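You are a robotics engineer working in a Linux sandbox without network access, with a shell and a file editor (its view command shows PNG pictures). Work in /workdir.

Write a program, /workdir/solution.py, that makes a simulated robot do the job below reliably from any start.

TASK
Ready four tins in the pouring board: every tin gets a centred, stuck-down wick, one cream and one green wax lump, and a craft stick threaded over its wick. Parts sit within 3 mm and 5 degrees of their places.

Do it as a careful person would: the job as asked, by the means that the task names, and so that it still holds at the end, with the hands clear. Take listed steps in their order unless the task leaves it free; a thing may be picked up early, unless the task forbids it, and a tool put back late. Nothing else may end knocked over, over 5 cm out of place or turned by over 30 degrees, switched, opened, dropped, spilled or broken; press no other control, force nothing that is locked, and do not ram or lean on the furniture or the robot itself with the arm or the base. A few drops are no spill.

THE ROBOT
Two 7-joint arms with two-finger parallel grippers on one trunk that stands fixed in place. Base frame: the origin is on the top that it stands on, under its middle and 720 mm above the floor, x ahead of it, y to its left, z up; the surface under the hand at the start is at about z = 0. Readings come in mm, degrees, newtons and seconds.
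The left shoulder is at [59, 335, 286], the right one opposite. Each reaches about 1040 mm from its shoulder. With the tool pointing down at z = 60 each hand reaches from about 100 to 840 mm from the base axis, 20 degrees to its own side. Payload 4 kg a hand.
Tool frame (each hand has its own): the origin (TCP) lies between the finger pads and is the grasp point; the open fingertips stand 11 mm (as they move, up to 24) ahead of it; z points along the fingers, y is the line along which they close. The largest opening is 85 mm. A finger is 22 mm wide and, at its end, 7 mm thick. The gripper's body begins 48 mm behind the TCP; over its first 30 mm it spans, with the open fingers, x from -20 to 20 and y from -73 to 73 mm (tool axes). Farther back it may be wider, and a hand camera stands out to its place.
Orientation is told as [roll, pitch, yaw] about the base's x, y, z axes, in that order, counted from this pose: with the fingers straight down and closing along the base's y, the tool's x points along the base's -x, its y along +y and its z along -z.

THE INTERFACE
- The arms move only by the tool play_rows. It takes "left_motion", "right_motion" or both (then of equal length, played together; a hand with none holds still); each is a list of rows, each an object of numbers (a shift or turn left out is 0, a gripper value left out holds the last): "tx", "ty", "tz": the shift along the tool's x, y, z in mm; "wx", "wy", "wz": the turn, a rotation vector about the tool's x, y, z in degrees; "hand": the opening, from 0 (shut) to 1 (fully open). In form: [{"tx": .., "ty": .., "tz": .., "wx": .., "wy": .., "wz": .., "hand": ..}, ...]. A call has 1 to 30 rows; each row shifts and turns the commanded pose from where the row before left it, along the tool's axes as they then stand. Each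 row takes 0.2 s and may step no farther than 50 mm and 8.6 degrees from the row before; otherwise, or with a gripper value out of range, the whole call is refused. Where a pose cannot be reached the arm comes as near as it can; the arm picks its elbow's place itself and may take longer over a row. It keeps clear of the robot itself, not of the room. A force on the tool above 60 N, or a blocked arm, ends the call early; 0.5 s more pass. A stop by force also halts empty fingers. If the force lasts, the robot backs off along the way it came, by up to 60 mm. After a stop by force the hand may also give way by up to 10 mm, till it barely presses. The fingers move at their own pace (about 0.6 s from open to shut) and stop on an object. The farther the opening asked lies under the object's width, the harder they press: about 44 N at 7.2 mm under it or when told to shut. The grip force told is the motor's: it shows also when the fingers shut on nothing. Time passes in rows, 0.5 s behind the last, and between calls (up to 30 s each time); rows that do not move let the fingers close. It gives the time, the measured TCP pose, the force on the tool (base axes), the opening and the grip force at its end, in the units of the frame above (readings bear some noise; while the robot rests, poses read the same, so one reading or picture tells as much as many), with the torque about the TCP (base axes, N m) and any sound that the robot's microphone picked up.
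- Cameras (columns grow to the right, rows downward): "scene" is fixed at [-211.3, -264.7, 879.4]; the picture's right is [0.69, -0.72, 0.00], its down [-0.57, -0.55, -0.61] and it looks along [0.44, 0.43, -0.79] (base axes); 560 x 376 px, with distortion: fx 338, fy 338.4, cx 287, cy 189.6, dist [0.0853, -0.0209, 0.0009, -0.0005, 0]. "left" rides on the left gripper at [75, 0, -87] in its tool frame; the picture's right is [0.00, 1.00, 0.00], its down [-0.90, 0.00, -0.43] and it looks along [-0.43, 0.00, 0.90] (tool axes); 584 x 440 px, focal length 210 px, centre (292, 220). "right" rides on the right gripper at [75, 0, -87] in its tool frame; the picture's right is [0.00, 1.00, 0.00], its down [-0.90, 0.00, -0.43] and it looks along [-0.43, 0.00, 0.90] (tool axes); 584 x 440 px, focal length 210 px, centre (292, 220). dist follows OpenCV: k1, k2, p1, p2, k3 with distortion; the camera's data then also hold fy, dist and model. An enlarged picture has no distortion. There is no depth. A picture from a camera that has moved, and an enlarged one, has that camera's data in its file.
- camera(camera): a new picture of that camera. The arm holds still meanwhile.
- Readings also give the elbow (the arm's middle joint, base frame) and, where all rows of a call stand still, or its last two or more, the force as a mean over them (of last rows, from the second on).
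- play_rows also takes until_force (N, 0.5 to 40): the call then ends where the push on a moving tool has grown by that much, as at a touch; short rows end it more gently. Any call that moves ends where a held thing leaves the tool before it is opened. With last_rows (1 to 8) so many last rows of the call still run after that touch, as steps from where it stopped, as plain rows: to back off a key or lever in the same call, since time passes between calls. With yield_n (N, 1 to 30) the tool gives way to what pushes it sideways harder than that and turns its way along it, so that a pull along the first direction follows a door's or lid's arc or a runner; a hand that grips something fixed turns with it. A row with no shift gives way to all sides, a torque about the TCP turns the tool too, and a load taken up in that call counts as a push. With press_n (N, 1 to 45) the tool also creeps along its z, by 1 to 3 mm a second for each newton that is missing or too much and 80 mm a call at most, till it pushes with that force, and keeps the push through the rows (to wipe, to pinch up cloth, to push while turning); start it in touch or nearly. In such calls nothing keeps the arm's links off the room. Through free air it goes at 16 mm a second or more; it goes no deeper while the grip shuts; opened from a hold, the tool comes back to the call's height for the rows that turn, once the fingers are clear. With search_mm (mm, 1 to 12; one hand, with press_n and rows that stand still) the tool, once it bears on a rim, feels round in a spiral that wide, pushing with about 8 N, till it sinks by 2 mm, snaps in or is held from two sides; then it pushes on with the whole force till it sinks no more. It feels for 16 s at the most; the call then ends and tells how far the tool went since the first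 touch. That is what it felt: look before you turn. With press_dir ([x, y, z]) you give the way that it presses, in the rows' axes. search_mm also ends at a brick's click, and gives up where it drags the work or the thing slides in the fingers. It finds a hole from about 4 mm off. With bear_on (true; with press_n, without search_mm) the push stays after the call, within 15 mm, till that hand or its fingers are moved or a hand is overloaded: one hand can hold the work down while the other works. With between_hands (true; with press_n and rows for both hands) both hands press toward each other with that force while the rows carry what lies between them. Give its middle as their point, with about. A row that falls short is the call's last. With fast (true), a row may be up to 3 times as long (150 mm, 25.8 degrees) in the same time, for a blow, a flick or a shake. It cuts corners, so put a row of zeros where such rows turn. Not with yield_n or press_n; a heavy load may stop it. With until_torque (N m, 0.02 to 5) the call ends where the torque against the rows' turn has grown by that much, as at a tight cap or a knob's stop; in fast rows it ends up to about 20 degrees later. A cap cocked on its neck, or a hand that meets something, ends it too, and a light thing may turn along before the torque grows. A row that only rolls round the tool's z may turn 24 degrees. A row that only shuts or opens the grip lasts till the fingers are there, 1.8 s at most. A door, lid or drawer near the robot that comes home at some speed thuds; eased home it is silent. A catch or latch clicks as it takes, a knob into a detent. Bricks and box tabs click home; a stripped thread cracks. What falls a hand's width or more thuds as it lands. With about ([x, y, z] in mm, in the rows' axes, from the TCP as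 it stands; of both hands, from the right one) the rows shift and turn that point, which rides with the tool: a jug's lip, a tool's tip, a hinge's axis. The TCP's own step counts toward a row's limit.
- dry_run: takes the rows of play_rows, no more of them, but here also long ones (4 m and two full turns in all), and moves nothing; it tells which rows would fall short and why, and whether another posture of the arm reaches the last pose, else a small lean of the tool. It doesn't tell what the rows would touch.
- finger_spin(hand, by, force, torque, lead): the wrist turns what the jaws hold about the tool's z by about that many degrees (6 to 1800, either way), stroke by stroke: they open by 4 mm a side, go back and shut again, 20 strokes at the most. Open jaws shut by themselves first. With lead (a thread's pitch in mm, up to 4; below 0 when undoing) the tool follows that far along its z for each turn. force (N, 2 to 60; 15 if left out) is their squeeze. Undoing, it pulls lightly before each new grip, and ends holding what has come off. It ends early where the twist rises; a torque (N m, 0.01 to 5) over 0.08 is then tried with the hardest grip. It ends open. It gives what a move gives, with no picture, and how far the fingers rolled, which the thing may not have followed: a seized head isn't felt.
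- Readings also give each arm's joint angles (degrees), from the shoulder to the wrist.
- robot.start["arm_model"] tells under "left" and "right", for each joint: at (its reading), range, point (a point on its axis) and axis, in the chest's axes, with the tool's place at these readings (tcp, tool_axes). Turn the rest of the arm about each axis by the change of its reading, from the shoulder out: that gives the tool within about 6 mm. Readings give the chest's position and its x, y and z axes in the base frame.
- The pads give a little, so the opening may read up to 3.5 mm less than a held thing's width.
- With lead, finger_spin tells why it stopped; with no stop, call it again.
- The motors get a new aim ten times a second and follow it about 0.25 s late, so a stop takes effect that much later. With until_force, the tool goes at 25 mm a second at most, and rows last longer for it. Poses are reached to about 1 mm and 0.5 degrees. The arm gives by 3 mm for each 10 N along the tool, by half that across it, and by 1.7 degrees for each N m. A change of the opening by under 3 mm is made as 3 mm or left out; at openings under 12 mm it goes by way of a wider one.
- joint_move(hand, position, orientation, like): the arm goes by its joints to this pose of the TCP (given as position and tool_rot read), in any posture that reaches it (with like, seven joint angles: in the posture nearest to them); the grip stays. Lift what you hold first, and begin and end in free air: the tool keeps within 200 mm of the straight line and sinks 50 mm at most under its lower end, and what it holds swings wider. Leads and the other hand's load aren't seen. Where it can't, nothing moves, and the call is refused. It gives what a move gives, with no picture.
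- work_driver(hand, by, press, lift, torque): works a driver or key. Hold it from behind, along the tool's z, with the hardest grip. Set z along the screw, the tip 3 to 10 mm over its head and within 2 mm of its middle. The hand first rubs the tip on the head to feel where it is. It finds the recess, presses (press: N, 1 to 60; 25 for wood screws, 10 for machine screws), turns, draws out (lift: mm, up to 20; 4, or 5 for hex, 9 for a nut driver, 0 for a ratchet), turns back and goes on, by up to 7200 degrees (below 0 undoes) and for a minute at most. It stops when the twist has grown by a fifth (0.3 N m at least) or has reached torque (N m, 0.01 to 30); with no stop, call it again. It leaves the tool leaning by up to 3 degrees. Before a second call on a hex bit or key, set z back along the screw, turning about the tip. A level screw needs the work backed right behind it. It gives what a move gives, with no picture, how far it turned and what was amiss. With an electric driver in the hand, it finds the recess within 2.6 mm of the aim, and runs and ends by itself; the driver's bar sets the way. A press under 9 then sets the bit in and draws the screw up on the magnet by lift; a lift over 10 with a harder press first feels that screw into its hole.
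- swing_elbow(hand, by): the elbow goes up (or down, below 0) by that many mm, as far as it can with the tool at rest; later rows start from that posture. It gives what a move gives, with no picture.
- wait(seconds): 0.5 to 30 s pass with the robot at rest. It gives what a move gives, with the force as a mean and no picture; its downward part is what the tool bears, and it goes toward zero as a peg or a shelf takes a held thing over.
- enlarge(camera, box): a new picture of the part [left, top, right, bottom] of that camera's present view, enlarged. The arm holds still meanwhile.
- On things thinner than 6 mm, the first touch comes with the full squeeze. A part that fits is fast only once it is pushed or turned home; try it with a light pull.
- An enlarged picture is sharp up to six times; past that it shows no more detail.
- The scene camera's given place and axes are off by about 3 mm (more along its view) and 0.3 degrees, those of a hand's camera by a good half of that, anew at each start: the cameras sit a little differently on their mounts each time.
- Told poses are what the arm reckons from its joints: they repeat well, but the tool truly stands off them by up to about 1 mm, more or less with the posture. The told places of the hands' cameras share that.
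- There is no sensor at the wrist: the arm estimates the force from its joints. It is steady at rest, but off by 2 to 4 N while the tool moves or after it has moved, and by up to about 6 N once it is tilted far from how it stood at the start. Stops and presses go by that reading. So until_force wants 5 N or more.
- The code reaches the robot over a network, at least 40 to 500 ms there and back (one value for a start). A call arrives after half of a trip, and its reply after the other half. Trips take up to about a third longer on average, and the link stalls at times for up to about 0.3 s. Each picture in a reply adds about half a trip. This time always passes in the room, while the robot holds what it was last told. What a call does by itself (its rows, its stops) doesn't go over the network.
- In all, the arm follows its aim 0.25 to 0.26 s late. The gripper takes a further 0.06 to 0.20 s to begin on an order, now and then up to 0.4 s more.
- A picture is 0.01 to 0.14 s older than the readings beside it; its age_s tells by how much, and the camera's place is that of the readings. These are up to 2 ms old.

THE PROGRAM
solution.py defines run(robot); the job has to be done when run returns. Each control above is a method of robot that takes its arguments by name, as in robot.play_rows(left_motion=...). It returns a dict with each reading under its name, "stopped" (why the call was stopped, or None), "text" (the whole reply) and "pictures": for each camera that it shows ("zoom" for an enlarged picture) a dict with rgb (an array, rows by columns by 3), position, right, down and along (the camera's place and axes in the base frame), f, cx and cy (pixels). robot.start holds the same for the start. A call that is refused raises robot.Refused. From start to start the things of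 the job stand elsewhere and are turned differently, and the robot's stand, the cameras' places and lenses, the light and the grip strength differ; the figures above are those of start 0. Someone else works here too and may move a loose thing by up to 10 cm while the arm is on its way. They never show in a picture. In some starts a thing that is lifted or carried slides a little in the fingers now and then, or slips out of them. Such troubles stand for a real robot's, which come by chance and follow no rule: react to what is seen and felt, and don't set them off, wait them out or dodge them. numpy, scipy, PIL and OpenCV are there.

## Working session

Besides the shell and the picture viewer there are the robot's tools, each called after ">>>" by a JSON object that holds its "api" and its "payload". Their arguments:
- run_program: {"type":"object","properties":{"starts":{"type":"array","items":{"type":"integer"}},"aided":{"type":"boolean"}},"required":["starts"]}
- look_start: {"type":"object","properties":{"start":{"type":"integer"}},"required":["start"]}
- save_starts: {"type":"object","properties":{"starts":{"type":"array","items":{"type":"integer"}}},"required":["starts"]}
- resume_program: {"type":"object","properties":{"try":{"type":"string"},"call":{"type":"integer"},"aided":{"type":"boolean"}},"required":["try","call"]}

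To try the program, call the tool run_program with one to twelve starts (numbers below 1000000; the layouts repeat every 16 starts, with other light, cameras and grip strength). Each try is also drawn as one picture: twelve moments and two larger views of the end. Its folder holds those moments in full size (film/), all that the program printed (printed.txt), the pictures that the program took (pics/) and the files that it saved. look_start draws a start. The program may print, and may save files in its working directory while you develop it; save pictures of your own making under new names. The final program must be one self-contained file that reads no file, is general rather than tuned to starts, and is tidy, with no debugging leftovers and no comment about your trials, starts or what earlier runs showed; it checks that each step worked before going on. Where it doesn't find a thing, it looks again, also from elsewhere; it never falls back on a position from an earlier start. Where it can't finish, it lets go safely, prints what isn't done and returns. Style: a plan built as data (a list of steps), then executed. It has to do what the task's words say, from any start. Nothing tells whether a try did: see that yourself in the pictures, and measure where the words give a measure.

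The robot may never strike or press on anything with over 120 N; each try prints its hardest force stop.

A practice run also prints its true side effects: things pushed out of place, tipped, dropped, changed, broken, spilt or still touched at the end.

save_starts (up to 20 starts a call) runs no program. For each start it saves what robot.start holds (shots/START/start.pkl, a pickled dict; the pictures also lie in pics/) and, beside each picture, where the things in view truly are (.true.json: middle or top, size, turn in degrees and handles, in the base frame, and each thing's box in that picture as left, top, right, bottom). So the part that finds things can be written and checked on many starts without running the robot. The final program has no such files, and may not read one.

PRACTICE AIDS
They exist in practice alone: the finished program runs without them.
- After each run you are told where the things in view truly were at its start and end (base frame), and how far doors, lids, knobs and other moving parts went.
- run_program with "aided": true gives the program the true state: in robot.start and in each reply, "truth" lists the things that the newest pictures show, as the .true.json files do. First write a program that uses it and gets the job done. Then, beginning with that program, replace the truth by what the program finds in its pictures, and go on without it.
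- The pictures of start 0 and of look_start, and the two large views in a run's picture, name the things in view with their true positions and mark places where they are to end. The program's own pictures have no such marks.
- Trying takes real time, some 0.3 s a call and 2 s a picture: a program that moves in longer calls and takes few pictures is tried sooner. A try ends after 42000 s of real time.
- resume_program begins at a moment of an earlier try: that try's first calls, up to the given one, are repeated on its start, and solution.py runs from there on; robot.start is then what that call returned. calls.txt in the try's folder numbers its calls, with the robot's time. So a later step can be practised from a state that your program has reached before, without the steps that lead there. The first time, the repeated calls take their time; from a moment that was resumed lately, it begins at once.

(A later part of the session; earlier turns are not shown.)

```bash
cd /workdir && cat src/70_job.py | head -520
```

```text
# ------------------------------------------------------------------ handling

CARRY_HEIGHT = 95.0
ANY_TURN = tuple(range(0, 360, 15))

# Where the tool stands in a held thing's frame, how unwelcome that is, and the turns
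# against its place with which the thing may then be put down.
Grip = namedtuple("Grip", "tool cost turns")
# The thing's width, the openings to take it and to let it go, its place in a slot and how far it
# may be seen off that, its grips, those that will do to set it aside, and the parts to watch it by.
Handling = namedtuple("Handling", "width open_to let_go place within grips makeshifts marks")


def grips(height, width, tilts, turns, depth, aside=0.0):
    """Grips in which the pads, that far from their tips, meet the thing at a height."""
    return [Grip(pose(aside, 0, height, pitch=tilt) @ FINGERS_DOWN @ pose(z=depth - fingertip(width)),
                 5 * abs(tilt) + 2 * max(0, tilt) + 20 * np.clip(aside, 0, 12), turns) for tilt in tilts]


def corner_drop(tilt):
    """How far a leaning fingertip's lower corner stands under its middle."""
    return 11 * np.sin(np.radians(abs(tilt)))


def righting_grips(corner_height, width, aside):
    """Leaning grips in which a toppled thing can be given a quarter turn."""
    return [grip._replace(tool=pose(aside, yaw=yaw) @ grip.tool, cost=250 + 5 * abs(abs(tilt) - 45))
            for yaw, tilt in ((180, -45), (180, -57), (0, 45), (0, 33))
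            for grip in grips(corner_height + corner_drop(tilt), width, [tilt], ANY_TURN, 0)]


def dragging_grips(height):
    """Poses in which the shut fingers bear on a top, with their tips or with their lower edge."""
    return [grip._replace(tool=pose(yaw=yaw) @ grip.tool) for yaw in (0, 45, 90)
            for tilt, aside in ((0, 0), (0, 8), (0, 14), (-25, 9), (25, -9), (-50, 9))
            for grip in grips(height + corner_drop(tilt), 0, [tilt], (), 0, aside)]


TIN_GRIPS = grips(25, 59, (0, -15, 15, -30, 30, -45, -58), ANY_TURN, 7)
WICK_GRIPS = grips(56, 2, (0, -15, 15, -30, 30), ANY_TURN, 9)
# A lump is held off its middle, so that the fingers fit into the tin's mouth.
LUMP_GRIPS = grips(5, 16, [0], (0,), 0, -12.5) + grips(5, 16, [0], (180,), 0, 12.5)
LUMP_MAKESHIFTS = [grip for tilt in (0, -20, 20, -35, 35, -48, -60)
                   for grip in grips(9 + abs(tilt) / 8, 16, [tilt], ANY_TURN, 5)]
STICK_GRIPS = grips(1, 18, (0, -12, 12), (0, 180), 4, -4)
STICK_MAKESHIFTS = [grip for corner in (-5, -17, -29, -41, 17, 29, 41) for side in (-1, 1)
                    for grip in grips(1, 18, [12 * side], ANY_TURN, 1, corner - 9 * side)]
HANDLING = {
    TIN: Handling(58.9, 78, 70, pose(z=RECESS_FLOOR), 0, TIN_GRIPS, TIN_GRIPS, [MOUTH]),
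    WICK: Handling(2.4, 20, 14, pose(z=TIN_FLOOR), 1.7, WICK_GRIPS, WICK_GRIPS, [FOOT]),
    CREAM: Handling(16, 27, 19, pose(-LUMP_RADIUS, 0, TIN_FLOOR, 180), 2.5,
                    LUMP_GRIPS, LUMP_MAKESHIFTS, CREAM.parts),
    GREEN: Handling(16, 27, 19, pose(LUMP_RADIUS, 0, TIN_FLOOR), 2.5,
                    LUMP_GRIPS, LUMP_MAKESHIFTS, GREEN.parts),
    STICK: Handling(18, 29, 23, pose(z=TIN_RIM, yaw=90), 2.3, STICK_GRIPS, STICK_MAKESHIFTS, STICK.parts),
}
# A toppled thing is righted if there is room for that, or else first carried to where there is.
for form, righting, carrying in (
        (LYING_TIN, righting_grips(13, 59, -10), TIN_GRIPS[:3]),
        (UPTURNED_TIN, righting_grips(6, 59, -8), TIN_GRIPS[:3]),
        (LYING_WICK, righting_grips(-2.5, 2, -8), grips(3, 2, (0, -15, 15), ANY_TURN, 3)),
        *((lump, righting_grips(1.5, 16, 1.5), LUMP_MAKESHIFTS[:3]) for lump in LYING_LUMPS)):
    HANDLING[form] = HANDLING[form.righted[0]]._replace(
        grips=[], makeshifts=righting + [grip._replace(cost=grip.cost + 900) for grip in carrying])
HANDLING[LEANING_WICK] = HANDLING[WICK]._replace(grips=grips(19, 2, [0], (0, 180), 4, 4))
# The shut fingers bear on a tin's floor with their tips or, if they lean, with their lower edge.
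ON_FLOOR = HANDLING[WICK]._replace(let_go=0, grips=[
    grip for side in (0, -1, 1) for grip in grips(1.9 * abs(side), 0, [10 * side], ANY_TURN, 0, -10 * side)])
OVER_STICK = HANDLING[WICK]._replace(grips=grips(60, 2, (0, -10, 10), ANY_TURN, 5))


class Moved(Trouble):
    """A thing is not where it was seen before."""


class Hopeless(Trouble):
    """Trying again at once would not help."""


# How an arm gets to a tool pose: the thing's turn, the first pose on the way and the posture there.
Approach = namedtuple("Approach", "cost turn start posture")
NO_APPROACH = Approach(np.inf, None, None, None)
Transfer = namedtuple("Transfer", "cost arm thing grip opening approach")
NO_TRANSFER = Transfer(np.inf, None, None, None, None, None)


def suits(grip, thing):
    """Whether a grip takes a thing truly. Only a pad's corner bites on a stick that lies on a top."""
    on_a_top = thing.kind is STICK and abs(thing.pose[2, 3] - STICK.rests_at[0]) > 1
    return not (thing.askew or thing.hemmed_in) and (not on_a_top or lean(grip.tool) > 5)


def cheaper(first, second):
    return second if second.cost < first.cost else first


def hover(at, grip):
    """The tool pose over a thing's pose at which that thing would clear all others."""
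    return raised(at @ grip, CARRY_HEIGHT - at[2, 3])


def tips_above(tool, opening, height):
    """A tool pose, raised as far as need be for the fingertips to stay over a height."""
    corners = [(x, 0, fingertip(opening)) for x in (-11, 11)]
    return raised(tool, max(0, height - carry(tool, corners)[:, 2].min()))


def best_approach(arm, at, grip, turns, opening, ignore):
    """The best way for an arm to come down on a thing's pose with a grip."""
    best = NO_APPROACH
    for turn in turns:
        turned = at @ pose(yaw=turn)
        way = [hover(turned, grip), tips_above(turned @ grip, opening, 0)]
        cost, posture = arm.posture_for(way, opening, ignore, beat=best.cost)
        best = cheaper(best, Approach(cost, turn, way[0], posture))
    return best


def way_down(transfer):
    """The tool poses high over a thing, with the fingertips just above it, and round it."""
    thing, grip = transfer.thing, pose(yaw=transfer.approach.turn) @ transfer.grip.tool
    tips = carry(grip, (0, 0, fingertip(transfer.opening)))
    at = raised(thing.upright, thing.pose[2, :2] @ tips[:2])
    return [hover(at, grip), *(tips_above(at @ grip, transfer.opening, height)
                               for height in (thing.cloud[:, 2].max() + 8, 0))]


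class Hands(Workplace):
    """Taking things, keeping track of them in the fingers, and putting them down."""

    def __init__(self, robot):
        super().__init__(robot)
        self.holder = self.held = self.in_hand = self.as_seen = None
        self.vacated = []

    def close_in(self, transfer):
        """Look at a thing once more, from above and from close by. Gives a view of all round it."""
        _, arm, thing, _, opening, approach = transfer
        name, planned = thing.kind.name, replace(thing)

        def confirm():
            turn = heading(inverse(planned.pose) @ thing.pose)
            if (apart(planned.pose, thing.pose) > 15 or abs(turn) > 50 or thing.askew > planned.askew
                    or thing.kind is not planned.kind):
                raise Moved(f"the {name} does not lie as it was seen")
            if arm.posture_for(way_down(transfer), opening, [thing], 0.5)[1] is None:
                raise Moved(f"something stands too near the {name}")

        arm.grip(opening)
        self.look_down(arm, thing.middle, approach.start)
        around = arm.camera.take()
        self.note(around, thing.middle, 150)
        above = portrait(arm.camera, thing)
        if thing not in self.room.things or not self.measure(thing, above):
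            self.room.strike_off(thing)
            raise Moved(f"the {name} is not where it was seen")
        confirm()
        arm.travel(approach.start, approach.posture)
        arm.move(*[(tool, 25) for tool in way_down(transfer)[:2]])
        if not self.measure(thing, above, portrait(arm.camera, thing)):
            raise Moved(f"the {name} does not lie as it was seen")
        confirm()
        return around

    @staticmethod
    def reach_for(transfer):
        transfer.arm.grip(transfer.opening)
        transfer.arm.travel(transfer.approach.start, transfer.approach.posture)

    @staticmethod
    def feel_into(transfer):
        """Tell with the shut fingers whether a tin stands with its mouth up."""
        arm, tin = transfer.arm, transfer.thing
        above, inside = (tips_above(way_down(transfer)[2], 0, tin.block().top + gap) for gap in (8, -8))
        arm.move((above, 10))
        arm.grip(0)
        blocked = arm.move((inside, 4), until_force=8)
        arm.move((above, 8))
        if blocked:
            tin.kind = UPTURNED_TIN
            raise Moved("the tin stands upside down")
        arm.grip(transfer.opening)

    def pick_up(self, transfer):
        """Come down on a thing whose pose is known, grip it and lift it."""
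        _, arm, thing, _, opening, approach = transfer
        name, handling = thing.kind.name, HANDLING[thing.kind]
        _, just_above, goal = way_down(transfer)
        arm.move((just_above, 15))
        over_table = tips_above(goal, opening, 3)
        if not arm.move((over_table, 5), until_force=9) and over_table[2, 3] > goal[2, 3] + 2:
            arm.touch(9)
        if arm.aim[2, 3] > goal[2, 3] + 4.5:
            thing.hemmed_in = thing.kind is STICK
            raise Moved(f"the fingers met something beside the {name}")
        arm.grip(max(0, handling.width - 7.5))
        if not arm.spans(handling.width) or arm.opening > 1.4 * handling.width + 1:
            thing.hemmed_in = thing.kind is STICK
            arm.grip(opening)
            raise Moved(f"the fingers missed the {name}")
        in_hand = inverse(arm.tool) @ thing.upright @ pose(yaw=approach.turn)
        in_hand[1, 3] = 0
        self.room.remove(thing)
        can_right = thing.kind.righted and (lean(arm.tool) > 25 or thing.kind is LEANING_WICK)
        form, form_frame = thing.kind.righted if can_right else (thing.kind, pose())
        self.hold(arm, Thing(form, thing.pose), in_hand @ form_frame)
        self.note_hold()
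        arm.move((raised(arm.aim, 5), 1.3), (raised(arm.aim, CARRY_HEIGHT - thing.cloud[:, 2].min()), 25))

    @staticmethod
    def drag_clear(transfer, around, distance):
        """Slide a thing towards bare table, under the tips of the shut fingers."""
        arm, thing = transfer.arm, transfer.thing
        half_x, half_y, radius = thing.kind.footprint
        shift = max((pose(*offset) for offset in ring(distance, [0])[::4]), key=lambda shift: bare_table(
            [around], grid_of(shift @ thing.upright, half_x + radius + 10, half_y + radius + 25, 3)).mean())
        arm.move((way_down(transfer)[1], 15))
        arm.touch(14)
        pressed = arm.bearing(arm.aim, 5)
        thing.pose, thing.hemmed_in = shift @ thing.pose, False
        arm.move((pressed, 2), (shift @ pressed, 4), (raised(shift @ pressed, 40), 8))

    def hold(self, arm, thing, in_hand):
        self.holder, self.held, self.in_hand = arm, thing, in_hand
        points = Thing(thing.kind, in_hand).cloud[::9]
        arm.load = np.column_stack([points, np.full(len(points), 3.0)])
        arm.load_width = HANDLING[thing.kind].width

    def forget_held(self):
        self.holder.load, self.holder.load_width = np.zeros((0, 4)), 0.0
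        self.holder = self.held = self.in_hand = None

    def seen_in_hand(self, guess, freedom):
        """The held thing's pose in the tool frame as the camera has it, and the fit's support."""
        arm, kind = self.holder, self.held.kind
        view = arm.camera.close_up(Thing(kind, arm.tool @ guess).cloud)
        tool = view.told @ inverse(CAMERA_MOUNT)
        marks = [(carry(guess, cloud), change) for cloud, change in HANDLING[kind].marks]
        moved, support = fit(marks, tool, [view], freedom, 7)
        return inverse(tool) @ moved @ guess, support

    def note_hold(self):
        self.as_seen, _ = self.seen_in_hand(self.in_hand, (3, 3, 3, 0, 1, 1))

    def check_hold(self):
        """See whether the held thing has slid along the fingers, and allow for that."""
        now, self.held.support = self.seen_in_hand(self.as_seen, (0, 0.5, 5, 0, 0, 0))
        self.slide = (now - self.as_seen)[:3, 3]  #dev
        if abs(now - self.as_seen)[2, 3] > 1:
            self.hold(self.holder, self.held, now @ inverse(self.as_seen) @ self.in_hand)
            self.as_seen = now

    def bring(self, *legs, **options):
        """Carry the held thing along straight legs. Tells whether that ended at a touch."""
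        return self.holder.move(*[(at @ inverse(self.in_hand), step) for at, step in legs], **options)

    def height_over(self, at):
        return (self.holder.tool @ self.in_hand - at)[2, 3]

    def hand_over(self, slot=None):
        """Count the held thing as standing where it is now."""
        thing = Thing(self.held.kind, self.holder.tool @ self.in_hand, slot=slot)
        print("let go", twist_of(thing.pose if slot is None else inverse(self.place_of(HANDLING[thing.kind], slot)) @ thing.pose))  #dev
        thing.pose = thing.upright
        self.forget_held()
        self.room.add(thing)
        return thing

    def let_go(self, slot=None):
        """Open the fingers where the held thing stands, and draw the hand up and away."""
        arm, thing = self.holder, self.hand_over(slot)
        handling = HANDLING[thing.kind]
        arm.grip(handling.open_to if slot is None else handling.let_go)
        arm.move((raised(arm.aim, CARRY_HEIGHT - thing.pose[2, 3]), 12))

    def free_places(self, kind):
        """Where a thing may be put: for a wick, emptied places on the liner; and on bare table."""
        room = self.room

        def gaps(points):
            return block_gaps(np.c_[points, np.zeros(len(points))][:, None], room.blocks())

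        points = grid_of(room.table, *room.half_size, 10.0)
        bare = bare_table(self.overviews, points).astype(np.uint8)
        points = points[::3, ::3][cv2.distanceTransform(bare, cv2.DIST_L2, 3)[::3, ::3] > 6]
        return ([thing.pose for thing in self.vacated
                 if thing.kind is kind is WICK and gaps([thing.middle]) > 30],
                [pose(*point) for point in points[room.on_table(points, 90) & (gaps(points) > 70)]])

    def set_aside(self, takers):
        """Put the held thing down where one of these arms can take it well."""
        arm, kind = self.holder, self.held.kind
        opening = HANDLING[kind].open_to

        def cost(at):
            off_range = {other: max(0, abs(length(at[:2, 3] - other.linkage.shoulder[:2]) - 480) - 150)
                         for other in self.arms}
            return min(map(off_range.get, takers)) + off_range[arm] + 0.1 * apart(at, arm.tool)

        def can_right(at):
            return any(best_approach(other, at, grip.tool, kind.like_turns, opening, ()).cost < 250
                       for other in self.arms for grip in HANDLING[kind].makeshifts if lean(grip.tool) > 25)

        own, bare = (sorted(places, key=cost) for places in self.free_places(kind))
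        for at in own + bare[:150:3]:
            approach = best_approach(arm, at, inverse(self.in_hand), ANY_TURN, opening, ())
            with suppress(NoWay):
                if approach.cost < 300 and (not kind.righted or can_right(at @ pose(yaw=approach.turn))):
                    arm.travel(approach.start, approach.posture)
                    self.bring((raised(at @ pose(yaw=approach.turn), 15), 25))
                    arm.touch(at[2, 3] + 25, step=2)
                    return self.let_go()
        raise Trouble("there is no free place on the table")


# ------------------------------------------------------------------ the job

TRIES = 8


class Job(Hands):
    """The steps that ready the tins."""

    def __init__(self, robot):
        super().__init__(robot)
        self.tried, self.troubled = Counter(), False
        self.suspects = []
        self.wick_allowance = np.zeros((len(SLOTS), 2))

    @property
    def board(self):
        return self.room.loose(BOARD)[0]

    def placed(self, kind, slot):
        return next((thing for thing in self.room.in_slot(slot) if thing.kind is kind), None)

    def seat(self, slot):
        return self.board.pose @ pose(SLOTS[slot])

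    def place_of(self, handling, slot):
        """Where a thing belongs in a slot."""
        return self.seat(slot) @ handling.place

    def way_in(self, arm, handling, slot, grip):
        return best_approach(arm, self.place_of(handling, slot), grip.tool, grip.turns, handling.let_go,
                             self.room.in_slot(slot) + [self.board] * bool(self.room.in_slot(slot)))

    def options(self, handling, slot):
        """The arms and grips with which a place can be reached, the cheapest first."""
        options = [(grip.cost + 100 * arm.resting + 100 * (not arm.camera.calibrated)
                    + self.way_in(arm, handling, slot, grip).cost, arm, grip)
                   for arm in self.arms for grip in handling.grips]
        options = sorted((option for option in options if option[0] < np.inf), key=lambda o: o[0])
        if not options:
            raise Hopeless("no arm reaches that recess")
        return options

    def choose(self, choices, opening):
        """The best transfer among choices, each a cost, an arm, a grip and a thing."""
        best = NO_TRANSFER
        for cost, arm, grip, thing in sorted(choices, key=lambda choice: choice[0]):
            cost += (300 * (1 - thing.support) + 0.5 * apart(thing.pose, self.board.pose)
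                     + 150 * self.tried[thing, arm, grip.tool.tobytes()])
            if cost < best.cost:
                approach = best_approach(arm, thing.upright, grip.tool, thing.kind.like_turns, opening, [thing])
                best = cheaper(best, Transfer(cost + approach.cost, arm, thing, grip, opening, approach))
        return best

    def makeshift(self, things):
        """The best transfer by which one of these things can be set aside or, failing that, dragged."""
        def choices(pairs):
            return [(grip.cost + 100 * arm.resting, arm, grip, thing) for thing, grip in pairs for arm in self.arms]

        transfer = self.choose(choices((thing, grip) for thing in things if not thing.hemmed_in
                                       for grip in HANDLING[thing.kind].makeshifts), HANDLING[things[0].kind].open_to)
        if transfer is NO_TRANSFER:
            transfer = self.choose(choices((thing, grip) for thing in things if thing.kind.period in (90, 180)
                                           for grip in dragging_grips(thing.kind.height)), 0)
        return transfer

    def fetch(self, kind, slot):
        """Take a thing of a kind in a grip with which it can be put into a slot. Gives the grip."""
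        if not self.room.loose(kind):
            self.search([kind])
        things = self.room.loose(kind)
        if not things:
            self.suspect(kind, [self.board.middle])
            raise Hopeless(f"no {kind.name} was found")
        options, opening = self.options(HANDLING[kind], slot), HANDLING[kind].open_to
        direct = self.choose([(cost, arm, grip, thing) for cost, arm, grip in options
                              for thing in things if thing.kind is kind and suits(grip, thing)], opening)
        transfer = self.makeshift(things) if direct is NO_TRANSFER else direct
        if transfer is NO_TRANSFER:
            for thing in things:
                self.room.strike_off(thing)
            self.suspect(kind, [thing.middle for thing in things])
            raise Trouble(f"no {kind.name} can be reached")
        self.tried[transfer.thing, transfer.arm, transfer.grip.tool.tobytes()] += 1
        self.calibrate(transfer.arm)
        around = self.close_in(transfer)
        if not transfer.opening:
            self.drag_clear(transfer, around, 32)
            raise Moved(f"the {kind.name} was drawn clear for a better grip")
        if transfer.thing.kind is TIN and TIN.name in self.room.fallen:
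            self.feel_into(transfer)
        self.pick_up(transfer)
        if transfer is not direct:
            self.set_aside([arm for _, arm, _ in options])
            raise Moved(f"the {kind.name} was set down for a better grip")
        self.vacated.append(transfer.thing)
        return transfer.grip

    def take_back(self, thing):
        """Pick a thing up again that is not quite in its place. Gives the grip."""
        handling = HANDLING[thing.kind]._replace(place=inverse(self.seat(thing.slot)) @ thing.upright)
        cost, arm, grip = self.options(handling, thing.slot)[0]
        approach = self.way_in(arm, handling, thing.slot, grip)
        transfer = Transfer(cost, arm, thing, grip, handling.let_go + 1, approach)
        self.reach_for(transfer)
        self.pick_up(transfer)
        self.note_hold()  # once more, now that the tin no longer hides it
        return grip

    def suspect(self, kind, points):
        """Plan some looks into the slots near these points, where a thing may have fallen."""
        near = [slot for slot in range(len(SLOTS))
                if length((np.array(points) - self.seat(slot)[:3, 3])[:, :2]).min() < 130]
        self.suspects += itertools.product([kind], (LOOKOUT, LOOKOUT + 40, LOOKOUT + 20), near)

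    def clear_board(self):
        """Take off the board what has fallen on it."""
        while self.suspects:
            kind, distance, slot = self.suspects.pop(0)
            if self.room.lacks(kind):
                seat = self.seat(slot)
                camera = self.camera_over(seat[:3, 3], distance, heading(seat), (0, 30, -30, 180, 150, -150))
                view = camera.close_up(carry(seat, ring(55, [0], 0, 2 * kind.footprint[0])), kind.height / 2)
                found = [thing for thing in strays(kind, view, seat) if not self.room.accounts_for(thing)]
                if found:
                    self.remove_stray(max(found, key=lambda thing: thing.support), slot, view)

    def remove_stray(self, thing, slot, view):
        """Bring a thing from the board to the table. Only a tin that fell into a recess may stay."""
        kind, seat = thing.kind, self.seat(slot)
        x, y, _ = carry(inverse(seat), thing.middle)
        print("STRAY", kind.name, slot, np.int32(twist_of(inverse(seat) @ thing.pose)), round(thing.support, 2))  #dev
        if np.hypot(x, y) < (5 if kind in (TIN, STICK) else 25):
            yaw = np.degrees(np.arctan2(y, x)) if kind.period == 90 else heading(inverse(seat) @ thing.pose)
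            thing.pose, thing.slot = seat @ pose(x, y, HANDLING[kind].place[2, 3], yaw), slot
            if kind is TIN:
                return self.room.add(thing)
            self.take_back(thing)
        else:
            if kind is not STICK:
                thing.pose = frame(seat[:3, :3], view.at_level(thing.pose, BOARD.height)[:3, 3])
            thing.hemmed_in = bool(kind.period)
            transfer = self.makeshift([thing])
            if transfer is NO_TRANSFER:
                raise Trouble(f"the {kind.name} on the board cannot be reached")
            self.reach_for(transfer)
            if not transfer.opening:
                return self.drag_clear(transfer, view, 50)
            self.pick_up(transfer)
        return self.set_aside(self.arms)

    def come_over(self, arm, handling, slot, grip):
        """Bring a hand over a place, and measure the board on the way. Gives that place."""
        approach = self.way_in(arm, handling, slot, grip)
        if approach.posture is not None:
            self.look_into(arm, slot, approach.start)
            approach = self.way_in(arm, handling, slot, grip)
        if approach.posture is None:
            raise Trouble("the way to the recess is not clear")
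        arm.travel(approach.start, approach.posture)
        return self.place_of(handling, slot) @ pose(yaw=approach.turn)

    def find_board_again(self, distance):
        """Look at the board so that it lies across the picture. Tells whether it was seen."""
        middle, across = self.board.middle, (60, 90, 120, -60, -90, -120)
        camera = self.camera_over(middle, distance, heading(self.board.pose), across)
        return self.room.note_board(camera.take(), middle, 200)

    def look_into(self, arm, slot, tool):
        """Look straight down into a slot, and measure the board anew by that view."""
        mouth, level = (RIM, RECESS_FLOOR) if self.room.in_slot(slot) else (RECESS, 0)
        board, seat = self.board, pose(SLOTS[slot], 0, level)
        for distance in (300, 400, 470):
            self.look_down(arm, carry(board.pose, (SLOTS[slot], 0, TIN_FLOOR)), tool)
            view = arm.camera.close_up(carry(board.pose @ seat, mouth[0]), 30)
            by_edges, edge_support = fit(BOARD.parts, board.pose, [view], (4, 4, 3, 0, 0, 3), 7)
            guess = raised(by_edges, -by_edges[2, 3]) @ seat
            at, support = fit_level([mouth], guess, view, reach=10)
            self.supports = (edge_support, support)  #dev
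            if min(edge_support, support) > 0.5 and abs(inverse(guess) @ at)[1, 3] < 4:
                self.room.move_board(board, at @ inverse(seat))
                return view
            self.find_board_again(distance)
        raise Trouble("the board is not where it was seen")

    def set_tin(self, at, slot):
        self.bring((raised(at, 32), 25))
        self.bring((raised(at, 12), 5), (raised(at, -4), 1.5), until_force=10)
        if self.height_over(at) > 13:
            raise Trouble("something lies in the recess")
        self.let_go(slot)

    @staticmethod
    def bear_down(arm, home):
        """Press hard towards a tool pose and ease off again. Gives how far the tool stayed over it."""
        above, short = arm.aim, 2.0
        for force in (30, 42, 48):
            aim = arm.bearing(raised(home, short), force)
            arm.move(*[(raised(home, 5), 4)] * (arm.aim is above), (aim, 3), *[(aim, 1)] * 3)
            short = (arm.tool - home)[2, 3]
            print("pressed", (arm.tool - home)[:3, 3], arm.reading("contact_force"))  #dev
            if arm.reading("contact_force")[2] > 43:
                break
        arm.move((raised(home, short + 1), 5), (above, 8))
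```

```bash
cd /workdir && sed -n 520,700p src/70_job.py; cat src/90_run.py; cat src/00_head.py
```

```text
        arm.move((raised(home, short + 1), 5), (above, 8))
        return short

    def press_tin(self, slot):
        """Push a tin home by its floor. If it jams, feel round its rim and push where that is high."""
        _, arm, grip = self.options(ON_FLOOR, slot)[0]
        arm.grip(0)
        at = self.come_over(arm, ON_FLOOR, slot, grip)
        above = arm.aim
        arm.move((raised(at, 50) @ grip.tool, 25))
        if arm.touch(38, force=12, step=5):
            raise Trouble("the fingers do not pass into the tin")
        short = self.bear_down(arm, at @ grip.tool)
        arm.move((above, 20))
        jammed = short > 2.5
        for angle in (45, 225, 135, 315) if short > 0.8 else ():
            on_rim = at @ pose(yaw=angle) @ pose(27.6, 0, TIN_RIM - TIN_FLOOR, -angle) @ grip.tool
            arm.move((raised(on_rim, 30), 20), (raised(on_rim, 12), 10))
            arm.touch(20, force=7, step=2)
            if (arm.tool - on_rim)[2, 3] > short + 0.9:
                jammed = True
                self.bear_down(arm, on_rim)
            arm.move((raised(on_rim, 40), 12))
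        if jammed:
            raise Trouble("the tin jammed")

    @staticmethod
    def press_wick(arm):
        """Press the gripped wick on the floor, and keep pressing till the fingers are off it."""
        if not arm.touch(13):
            raise Trouble("the wick's foot does not meet the floor")
        above, pressed = raised(arm.aim, 55), arm.bearing(arm.aim, 5)
        arm.load_width = 0.0
        arm.move((pressed, 5), *[(pressed, 1)] * 5, (raised(pressed, -8), 2, HANDLING[WICK].let_go))
        return above

    def stick_wick(self, at, slot):
        arm = self.holder
        self.bring((pose(*self.wick_allowance[slot], 5) @ at, 20))
        above = self.press_wick(arm)
        self.hand_over(slot).pose = at
        arm.move((raised(arm.aim, 16), 8), (above, 15))

    def lay_lump(self, at, slot):
        """Pass the tin's mouth nearer to its middle, then go out past the wick's foot and down."""
        middle = self.place_of(HANDLING[WICK], slot)
        outward = unit((at - middle)[:3, 3])
        entry = pose(*-3.2 * outward) @ at
        at = pose(*outward * (0.9 + 0.5 * outward @ (self.placed(WICK, slot).pose - middle)[:3, 3])) @ at
        self.bring((raised(entry, 70), 25), (raised(entry, 46), 12))
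        if self.bring((raised(entry, 26), 5), (raised(at, 16), 4), (raised(at, 5), 5), until_force=7):
            raise Trouble("the lump does not pass into the tin")
        self.holder.touch(5.5)
        self.let_go(slot)

    def thread_stick(self, at, slot):
        """Lower a stick with its hole over the wick till it lies on the rim."""
        at[:2, 3] += 0.8 * (self.placed(WICK, slot).pose - at)[:2, 3]
        for shift in ((0, 0), (0, 2), (0, -2), (2, 0), (-2, 0)):
            over = at @ pose(*shift)
            self.bring((raised(over, 34), 20))
            self.bring((raised(over, 26), 1), (raised(at, 0.5), 3), until_force=6)
            if self.height_over(at) < 6:
                return self.let_go(slot)
            print("blocked:", self.height_over(at))  #dev
            self.bring((raised(over, 34), 5))
        raise Trouble("the wick does not pass through the hole")

    def secure_wick(self, slot):
        """Press a wick down once more, since the least touch of the stick can loosen it."""
        self.furnish(slot, STICK)
        _, arm, grip = self.options(OVER_STICK, slot)[0]
        arm.grip(OVER_STICK.let_go)
        at = self.come_over(arm, OVER_STICK, slot, grip)
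        at[:2, 3] = self.placed(WICK, slot).pose[:2, 3]
        arm.move((raised(at, 14) @ grip.tool, 25))
        if arm.touch(14, force=9, step=5):
            raise Trouble("the fingers met the wick")
        arm.grip(0)
        if not arm.spans(OVER_STICK.width):
            raise Trouble("the fingers missed the wick")
        above = self.press_wick(arm)
        arm.move((raised(arm.aim, 16), 8), (above, 15))
        if not self.sits_well(arm, self.placed(STICK, slot)):
            raise Trouble("the stick has shifted")

    def sits_well(self, arm, thing):
        """Look at a thing in its slot. Tells whether it is well within the tolerance."""
        kind, handling = thing.kind, HANDLING[thing.kind]
        view = self.look_into(arm, thing.slot, arm.aim)
        if kind is TIN:
            return True
        place, thing.support = self.place_of(handling, thing.slot), 0.0
        for x, y, yaw in itertools.product((0, -6, 6), (0, -7, 7), (0, -25, 25) if kind.period else [0]):
            at, support = fit_level(handling.marks, place @ pose(x, y, 0, yaw), view, 8 * bool(kind.period))
            if support > thing.support:
                thing.pose, thing.support = at, support
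            if support > 0.75:
                break
        print("inspected", twist_of(inverse(place) @ thing.pose)[[0, 1, 5]], round(thing.support, 2))  #dev
        if thing.support < 0.45:
            self.room.strike_off(thing)
            self.suspect(kind, [thing.middle])
            raise Trouble(f"the {kind.name} is not seen in its place")
        return apart(place, thing.pose) < handling.within and abs(heading(inverse(place) @ thing.pose)) < 4

    def furnish(self, slot, kind):
        """Bring a thing into its place in a slot, unless it sits there already."""
        handling, thing = HANDLING[kind], self.placed(kind, slot)
        if thing and self.sits_well(self.options(handling, slot)[0][1], thing):
            return
        if thing and kind is WICK:
            self.wick_allowance[slot] -= 0.6 * np.clip((thing.pose - self.seat(slot))[:2, 3], -2, 2)
        grip = self.take_back(thing) if thing else self.fetch(kind, slot)
        arm = self.holder
        at = self.come_over(arm, handling, slot, grip)
        self.check_hold()
        {TIN: self.set_tin, WICK: self.stick_wick, CREAM: self.lay_lump, GREEN: self.lay_lump,
         STICK: self.thread_stick}[kind](at, slot)
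        if not self.sits_well(arm, self.placed(kind, slot)):
            raise Trouble(f"the {kind.name} is off its place")

    def check_contents(self, slot):
        for kind in (WICK, CREAM, GREEN):
            self.furnish(slot, kind)

    def survey(self):
        if not self.overviews:
            self.map_room()
        self.search([BOARD, *KINDS])
        if self.room.lacks(BOARD):
            raise Hopeless("the board was not found")
        if not (self.find_board_again(300) or self.find_board_again(420)):
            self.room.strike_off(self.board)
            raise Moved("the board is not where it was seen")

    def clear_hands(self):
        """Lift the hands clear, and put down what one of them holds."""
        for arm in self.arms:
            if arm is not self.holder and arm.reading("finger_force") > 5:
                arm.grip(min(WIDEST, arm.opening + 8))
            if arm.aim[2, 3] < 130:
                arm.move((raised(arm.aim, 135 - arm.aim[2, 3]), 12))
        if self.holder:
            self.set_aside(self.arms)

    def stand_back(self):
        for arm in self.arms:
            arm.retire()

    def perform(self, step):
        """Try a step till it works, or has failed too often. Tells whether it worked."""
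        self.tried.clear()
        tries = 0
        while tries < TRIES:
            try:
                if self.troubled:
                    self.clear_hands()
                    self.clear_board()
                self.troubled = False
                step.action(self, *step.arguments)
                return True
            except (Trouble, ValueError) as trouble:
                print(f"{step.name}: {trouble}")
                if not isinstance(trouble, Trouble): print(traceback.format_exc())  #dev
                self.troubled = True
                if isinstance(trouble, Dropped) and self.holder:
                    self.room.lose(self.held, self.holder.trail)
                    self.suspect(self.held.kind.as_made, np.linspace(*self.holder.trail, 20))
                    self.forget_held()
                tries += {Moved: 0.5, Hopeless: TRIES}.get(type(trouble), 1)
        return False


# ------------------------------------------------------------------ the plan

Step = namedtuple("Step", "name needs action arguments")


def make_plan():
    """The steps in their order. Each needs the one before it in the same tin."""
    rounds = [
        [("set in", Job.furnish, TIN), ("pressed home", Job.press_tin)],
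        [("wick", Job.furnish, WICK)],
        [("cream lump", Job.furnish, CREAM)],
        [("green lump", Job.furnish, GREEN)],
        [("contents checked", Job.check_contents)],
        [("stick", Job.furnish, STICK)],
        [("wick secured", Job.secure_wick)],
    ]
    plan = [Step("survey", None, Job.survey, ())]
    latest = ["survey"] * len(SLOTS)
    for stages, slot in itertools.product(rounds, range(len(SLOTS))):
        for stage, action, *arguments in stages:
            plan.append(Step(f"tin {slot + 1}, {stage}", latest[slot], action, (slot, *arguments)))
            latest[slot] = plan[-1].name
    return plan


def run(robot):
    job, plan, done = Job(robot), make_plan(), {None}
    for step in plan + plan:
        if step.name not in done and step.needs in done and job.perform(step):
            done.add(step.name)
    job.perform(Step("hands clear", None, Job.stand_back, ()))
    undone = [step.name for step in plan if step.name not in done]
    print("Not done: " + "; ".join(undone) if undone else "All four tins are ready.")
"""Ready four candle tins in the pouring board.

Lengths are in mm, angles in degrees and forces in N. A pose is a 4 x 4 matrix in
the base frame. A thing's own frame has its origin in the middle of its underside.
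"""
import itertools
from collections import Counter, namedtuple
from contextlib import suppress
from dataclasses import dataclass, replace
from functools import partial

import cv2
import numpy as np
from scipy.ndimage import binary_fill_holes
from scipy.sparse.csgraph import dijkstra
from scipy.spatial.transform import Rotation
```

```bash
cd /workdir && cat src/60_room.py
```

```text
# ------------------------------------------------------------------ the workplace

LOOKOUT = 219.0
LEVELS = (0, 5, 17)  # what a thing may fall on: the table, a mat or plate, the board


class Room:
    """What is known of the table and of all that stands on it."""

    def __init__(self):
        self.table, self.half_size = pose(), (0.0, 0.0)
        self.fixtures = ROBOT_POSTS
        self.things = []
        self.refuted = []
        self.clues = []
        self.fallen = set()

    def blocks(self, ignore=()):
        return self.fixtures + [thing.block() for thing in self.things if thing not in ignore]

    def on_table(self, points, margin):
        """Which points lie on the table, that far from its edges and from all that is fixed."""
        inside = np.abs(carry(inverse(self.table), points)[..., :2]) < np.array(self.half_size) - margin
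        probes = np.concatenate([points * [1, 1, 0], np.zeros(points.shape[:-1] + (1,))], axis=-1)
        return inside.all(axis=-1) & (block_gaps(probes[..., None, :], self.fixtures) > margin)

    def loose(self, kind):
        return [thing for thing in self.things if thing.kind.name == kind.name and thing.slot is None]

    def lacks(self, kind):
        return sum(thing.kind.name == kind.name for thing in self.things) < kind.count

    def wants(self, kind):
        """Whether some thing of a kind is not yet in the board."""
        return sum(thing.kind.name == kind.name for thing in self.things) - len(self.loose(kind)) < kind.count

    def add(self, thing):
        """Note a thing that was put down. With the last of a kind in the board, none is loose."""
        self.things.append(thing)
        self.things = [other for other in self.things if other.slot is not None or self.wants(other.kind)]

    def in_slot(self, slot):
        return [thing for thing in self.things if thing.slot == slot]

    def accounts_for(self, seen):
        """Whether something seen on the board is one of the things that were put there."""
        return any(thing.is_near(seen.pose) if thing.kind is seen.kind
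                   else seen.kind is not STICK and thing.kind is not TIN and apart(thing.pose, seen.pose) < 9
                   for thing in self.things if thing.slot is not None)

    def remove(self, thing):
        self.things = [other for other in self.things if other is not thing]

    def strike_off(self, thing):
        """A close look did not show a thing: do not take a glance's word for it again."""
        self.remove(thing)
        thing.support = 0.0
        self.refuted.append(thing)
        self.clues.append((thing.kind.name, thing.middle))

    def is_refuted(self, seen):
        return any(thing.kind is seen.kind and thing.is_near(seen.pose) for thing in self.refuted)

    def lose(self, thing, way):
        """A thing has fallen somewhere between two points."""
        self.refuted = []
        self.fallen.add(thing.kind.name)
        self.clues += [(thing.kind.name, point * [1, 1, 0])
                       for point in np.linspace(*way, int(length(way[1] - way[0]) / 200) + 2)]

    def move_board(self, board, at):
        """Take over a new pose of the board and of what stands in it, which is then no loose thing."""
        before = inverse(board.pose)
        board.seen_at(at)
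        placed = [thing for thing in self.things if thing.slot is not None]
        for thing in placed:
            thing.pose = board.pose @ before @ thing.pose
        self.things = [thing for thing in self.things if thing in (board, *placed)
                       or all(apart(thing.pose, other.pose) > 25 for other in placed)]

    def in_the_open(self, view, points, fronts=()):
        """Which points lie on the table, with nothing fixed and none of these things before them."""
        rays = points[:, None] + (view.pose[:3, 3] - points)[:, None] * np.linspace(0, 0.8, 14)[:, None] ** 2
        probes = np.dstack([rays, np.zeros(rays.shape[:2])])
        clear = self.on_table(points, -15) & (block_gaps(probes, self.fixtures) > -15)
        return clear & (block_gaps(probes, [thing.block() for thing in fronts]) > 1) if fronts else clear

    def note_board(self, view, around, span):
        """Take over the board's pose from a view. Tells whether that shows it."""
        for seen in spot(BOARD, view, around, span, partial(self.in_the_open, view), []):
            bare, _ = view.from_above(view.table_mask(), grid_of(seen.pose, 150, 35, 5, BOARD.height))
            if bare.mean() < 0.03 and not self.is_refuted(seen):
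                if self.lacks(BOARD):  # its x is to point to the right of one who faces the leaflet
                    self.things.append(Thing(BOARD, self.table @ pose(yaw=-90)))
                self.move_board(self.loose(BOARD)[0], seen.pose)
                return True
        return False

    def note(self, view, around, span):
        """Bring the list of loose things up to date with a view. Gives those that are new."""
        old = list(self.things)
        shown = [thing for thing in self.things if thing.slot is not None or thing.kind is BOARD]
        toppled = [form for form in (LYING_TIN, LYING_WICK) if form.name in self.fallen]
        for kind in filter(self.wants, [*KINDS, *toppled]):
            fronts = [thing for thing in shown if thing.kind in (TIN, STICK, WICK)]
            known = [thing for thing in self.loose(kind) if thing.kind is kind]
            for seen in spot(kind, view, around, span, partial(self.in_the_open, view, fronts=fronts), known,
                             LEVELS if kind.name in self.fallen else ()):
                same = [thing for thing in self.loose(kind) if thing.is_near(seen.pose)]
                if same and same[0] in known and not same[0].askew and not kind.righted:
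                    same[0].seen_at(seen.pose)
                if not (same or self.is_refuted(seen) or kind.righted and covers(view, seen, shown)):
                    self.things.append(seen)
                shown += same[:1] or [seen]
        mask = view.table_mask()
        for thing in [thing for thing in self.things if thing not in shown and thing.kind is not LYING_WICK]:
            if view.from_above(mask, grid_of(thing.pose, 6, 6, 3, thing.pose[2, 3]))[0].mean() > 0.8:
                self.things.remove(thing)
        return [thing for thing in self.things if thing not in old]


class Workplace:
    """Both arms in the room, and the ways in which they look about."""

    def __init__(self, robot):
        self.link, self.room = Link(robot), Room()
        left, right = self.arms = [Arm(self.link, self.room, side) for side in SHOULDERS]
        left.partner, right.partner = right, left
        self.overviews = []

    @staticmethod
    def perch(arm, bearing):
        """A pose high up and close to the arm's own base."""
        return pose(*arm.linkage.shoulder[:2], yaw=bearing) @ pose(260, 0, 450) @ FINGERS_DOWN

    def map_room(self):
        """Draw both hands in and up, look all round, and note the walls and the card."""
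        for arm in self.arms:
            out = arm.tool[:2, 3] - arm.linkage.shoulder[:2]
            bearing = np.degrees(np.arctan2(out[1], out[0]))
            perch = self.perch(arm, np.clip(bearing, 0, 20) if arm.side == "left" else bearing)
            drawn_in = frame(arm.tool[:3, :3], perch[:3, 3])
            arm.move((raised(arm.aim, 40), 40, WIDEST), (drawn_in, 45))
            if abs(arm.joints[2]) > 45:
                self.link.call("swing_elbow", hand=arm.side, by=300)
        views = []
        for arm in self.arms:
            posture = arm.linkage.postures(frame(self.perch(arm, 20)[:3, :3], arm.aim[:3, 3]))[0]
            own = []
            for roll in np.array([120, 0, -120]) * (1 if arm.joints[6] > 0 else -1):
                posture[6] = roll
                if own:
                    arm.move((arm.linkage.tool(posture), 40))
                else:
                    arm.joint_move(arm.linkage.tool(posture), posture)
                own.append(arm.camera.take())
            arm.camera.learn_table_tone(own)
            views += own
        self.room.table, self.room.half_size, fixtures = map_table(views)
        self.room.fixtures = ROBOT_POSTS + fixtures
        self.overviews = views
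        for arm in self.arms:
            arm.rest = self.resting_posture(arm)

    def resting_posture(self, arm):
        """Up and out of the other arm's way, as far to its own side as the walls allow."""
        rest = arm.joints
        out = arm.tool[:2, 3] - arm.linkage.shoulder[:2]
        outward = np.sign(arm.linkage.shoulder[1])
        for bearing in np.arange(np.degrees(np.arctan2(out[1], out[0])), 100 * outward, 8 * outward):
            posture = arm.linkage.postures(self.perch(arm, bearing))[0]
            spheres = arm.linkage.spheres(posture[None], hand_spheres(WIDEST))
            if block_gaps(spheres, self.room.fixtures)[0] < 30:
                break
            rest = posture
        return rest

    def viewpoint(self, arm, point, distance, yaw, turns=range(-150, 181, 30), aside=5.0):
        """The cost, pose and posture with which an arm best looks down on a point.

        The hand is turned as little as may be from the yaw. The point lies so many degrees
        aside of the tool's direction, towards the fingers.
        """
        best = (np.inf, None, None)
        offset = pose(*(distance * np.tan(np.radians(aside)), 0, -distance) - CAMERA_MOUNT[:3, 3])
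        for extra, slant, turn in sorted((12 * abs(slant) + 0.8 * abs(turn), slant, turn)
                                         for slant in range(-45, 46, 15) for turn in turns):
            if extra < best[0]:
                tool = pose(*point, yaw + turn, slant) @ FINGERS_DOWN @ offset
                cost, posture = arm.posture_for([tool], arm.opening, margin=12, beat=best[0] - extra)
                best = min(best, (cost + extra, tool, posture), key=lambda view: view[0])
        return best

    def look_down(self, arm, point, tool):
        """Bring a camera straight over a point, on the way to a tool pose."""
        _, over, posture = self.viewpoint(arm, point, max(LOOKOUT, tool[2, 3] + 88) - point[2],
                                          heading(tool), aside=0)
        if over is None:
            raise Trouble("the camera cannot be brought over the place")
        arm.travel(over, posture)

    def camera_over(self, point, distance, *turned):
        """Bring the camera that does it best over a point. Gives that camera."""
        options = [(arm, *self.viewpoint(arm, point, distance, *turned or [heading(arm.tool)]))
                   for arm in self.arms]
        arm, _, tool, posture = min(options, key=lambda option: option[1] + 150 * option[0].resting)
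        if tool is None:
            raise Trouble("no camera can be brought over that place")
        arm.travel(tool, posture)
        return arm.camera

    def measure(self, thing, *views):
        """Fit a loose thing's pose to a close picture from above, and its height to a second one."""
        may_lie = thing.kind.name in {GREEN.name, CREAM.name, *self.room.fallen}
        if may_lie and thing.kind in FORMS and not thing.askew:
            identify(thing, views)
        kind, turn = thing.kind, 8 * bool(thing.kind.period)
        at, support = fit(kind.parts, thing.upright, views, (4, 4, 3, 0, 0, turn))
        level = next((height for height in kind.rests_at if abs(height - at[2, 3]) < 3), max(0, at[2, 3]))
        at, askew = fit_level(kind.parts, raised(at, level - at[2, 3]), views[0], turn)[0], False
        if support < 0.85 and kind.period:
            leaning = best_fit(kind, [thing.pose, *thing.leaning_poses()], views, (4, 4, 3, 20, 20, 20))
            if leaning.support > support + 0.1 and lean(leaning.pose) > 5:
                at, support, askew = leaning.pose, leaning.support, True
        last, last_support = fit(kind.parts, at, views[-1:], (4, 4, 0.5, 0, 0, turn))
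        self.supports = (support, last_support, apart(at, last))  #dev
        if min(support, last_support) < 0.5 or apart(at, last) > 3:
            return False
        thing.pose, thing.support, thing.askew = at, support, askew
        return len(views) > 1 or support > 0.85 * kind.proof

    def note(self, view, around, span):
        """Note what a view shows, and try each doubtful find by an enlarged picture."""
        for thing in self.room.note(view, around, span):
            if thing.support < 0.9 and not self.measure(replace(thing), portrait(view.camera, thing)):
                self.room.things.remove(thing)

    def look_over(self, point, distance):
        """Look down on a point, and note what is there."""
        camera = self.camera_over(point, distance)
        if self.room.lacks(BOARD):
            self.room.note_board(camera.take(), point, 0.7 * distance)
        for left in (30, 262):
            view = camera.take([left, 15, left + 292, 235])
            ray = view.pose[:3, :3] @ np.r_[(PICTURE_SIZE / 2 - view.centre) / view.focal, 1]
            self.note(view, view.pose[:3, 3] + unit(ray) * distance * 1.2, 0.85 * distance)

    def sweep(self, pitch, start=None):
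        """Points all over the table, in an order that keeps the ways short."""
        room = self.room
        half_x, half_y = room.half_size
        points = carry(room.table, list(itertools.product(
            np.linspace(0.6 * pitch - half_x, half_x - 0.7 * pitch, round(2 * half_x / pitch)),
            np.arange(half_y - 0.7 * pitch, -half_y, -pitch), [0])))
        points = [point for point in points
                  if room.on_table(point, -60) and length(point - (300, 200, 0)) < 850]
        here = points[0] if start is None else start
        while points:
            point = points.pop(int(np.argmin(length(np.array(points) - here))))
            here = (here + point) / 2
            yield point

    def search(self, kinds):
        """Look till all things of these kinds are known: where one was lost, all over, and nearer."""
        room = self.room
        clues = [point for name, point in room.clues[::-1] if name in [kind.name for kind in kinds]][:5]
        for distance, points in ((300, clues), (470, self.sweep(340, *clues[:1])),
                                 (300, self.sweep(210, *clues[:1]))):
            for point in points:
                with suppress(Trouble):
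                    self.look_over(point, distance)
                if not any(map(room.lacks, kinds)):
                    return
            if points is not clues:
                room.refuted = []

    def calibrate(self, arm):
        """Find how an arm's camera sits on its mount, by looking at one thing from all sides."""
        camera, shoulder = arm.camera, arm.linkage.shoulder
        marks = sorted((thing for kind in (BOARD, TIN, STICK) for thing in self.room.loose(kind)),
                       key=lambda thing: abs(length((thing.middle - shoulder)[:2]) - 420)
                       + 300 * (not self.room.on_table(thing.middle, 150)))
        for mark in marks[:4]:
            if camera.calibrated:
                return
            bearing = np.degrees(np.arctan2(*(mark.middle - shoulder)[1::-1]))
            side = np.sign(wrapped(heading(arm.tool) - bearing)) or 1
            views = []
            for turn, distance, aside in ((90, 210, 0), (90, 210, 20), (0, 330, 13),
                                          (-90, 210, 20), (-90, 210, 0)):
                _, tool, posture = self.viewpoint(arm, mark.middle, distance,
                                                  bearing + side * turn, [0], aside)
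                if tool is not None:
                    arm.travel(tool, posture)
                    views.append(camera.close_up(mark.cloud))
            if len(views) >= 4:
                freedom = (5, 5, 0.4, 0.05, 0.05, 5 if mark.kind.period else 0)
                level = min(mark.kind.rests_at, key=lambda height: abs(height - mark.pose[2, 3]))
                guess = pose(*mark.pose[:2, 3], level, heading(mark.pose))
                _, support = fit(mark.kind.parts, guess, views, freedom, camera=camera)
                camera.calibrated = support > 0.7 and all(abs(camera.mount_error) < 3 * MOUNT_SPREAD)
                camera.mount_error *= camera.calibrated
```

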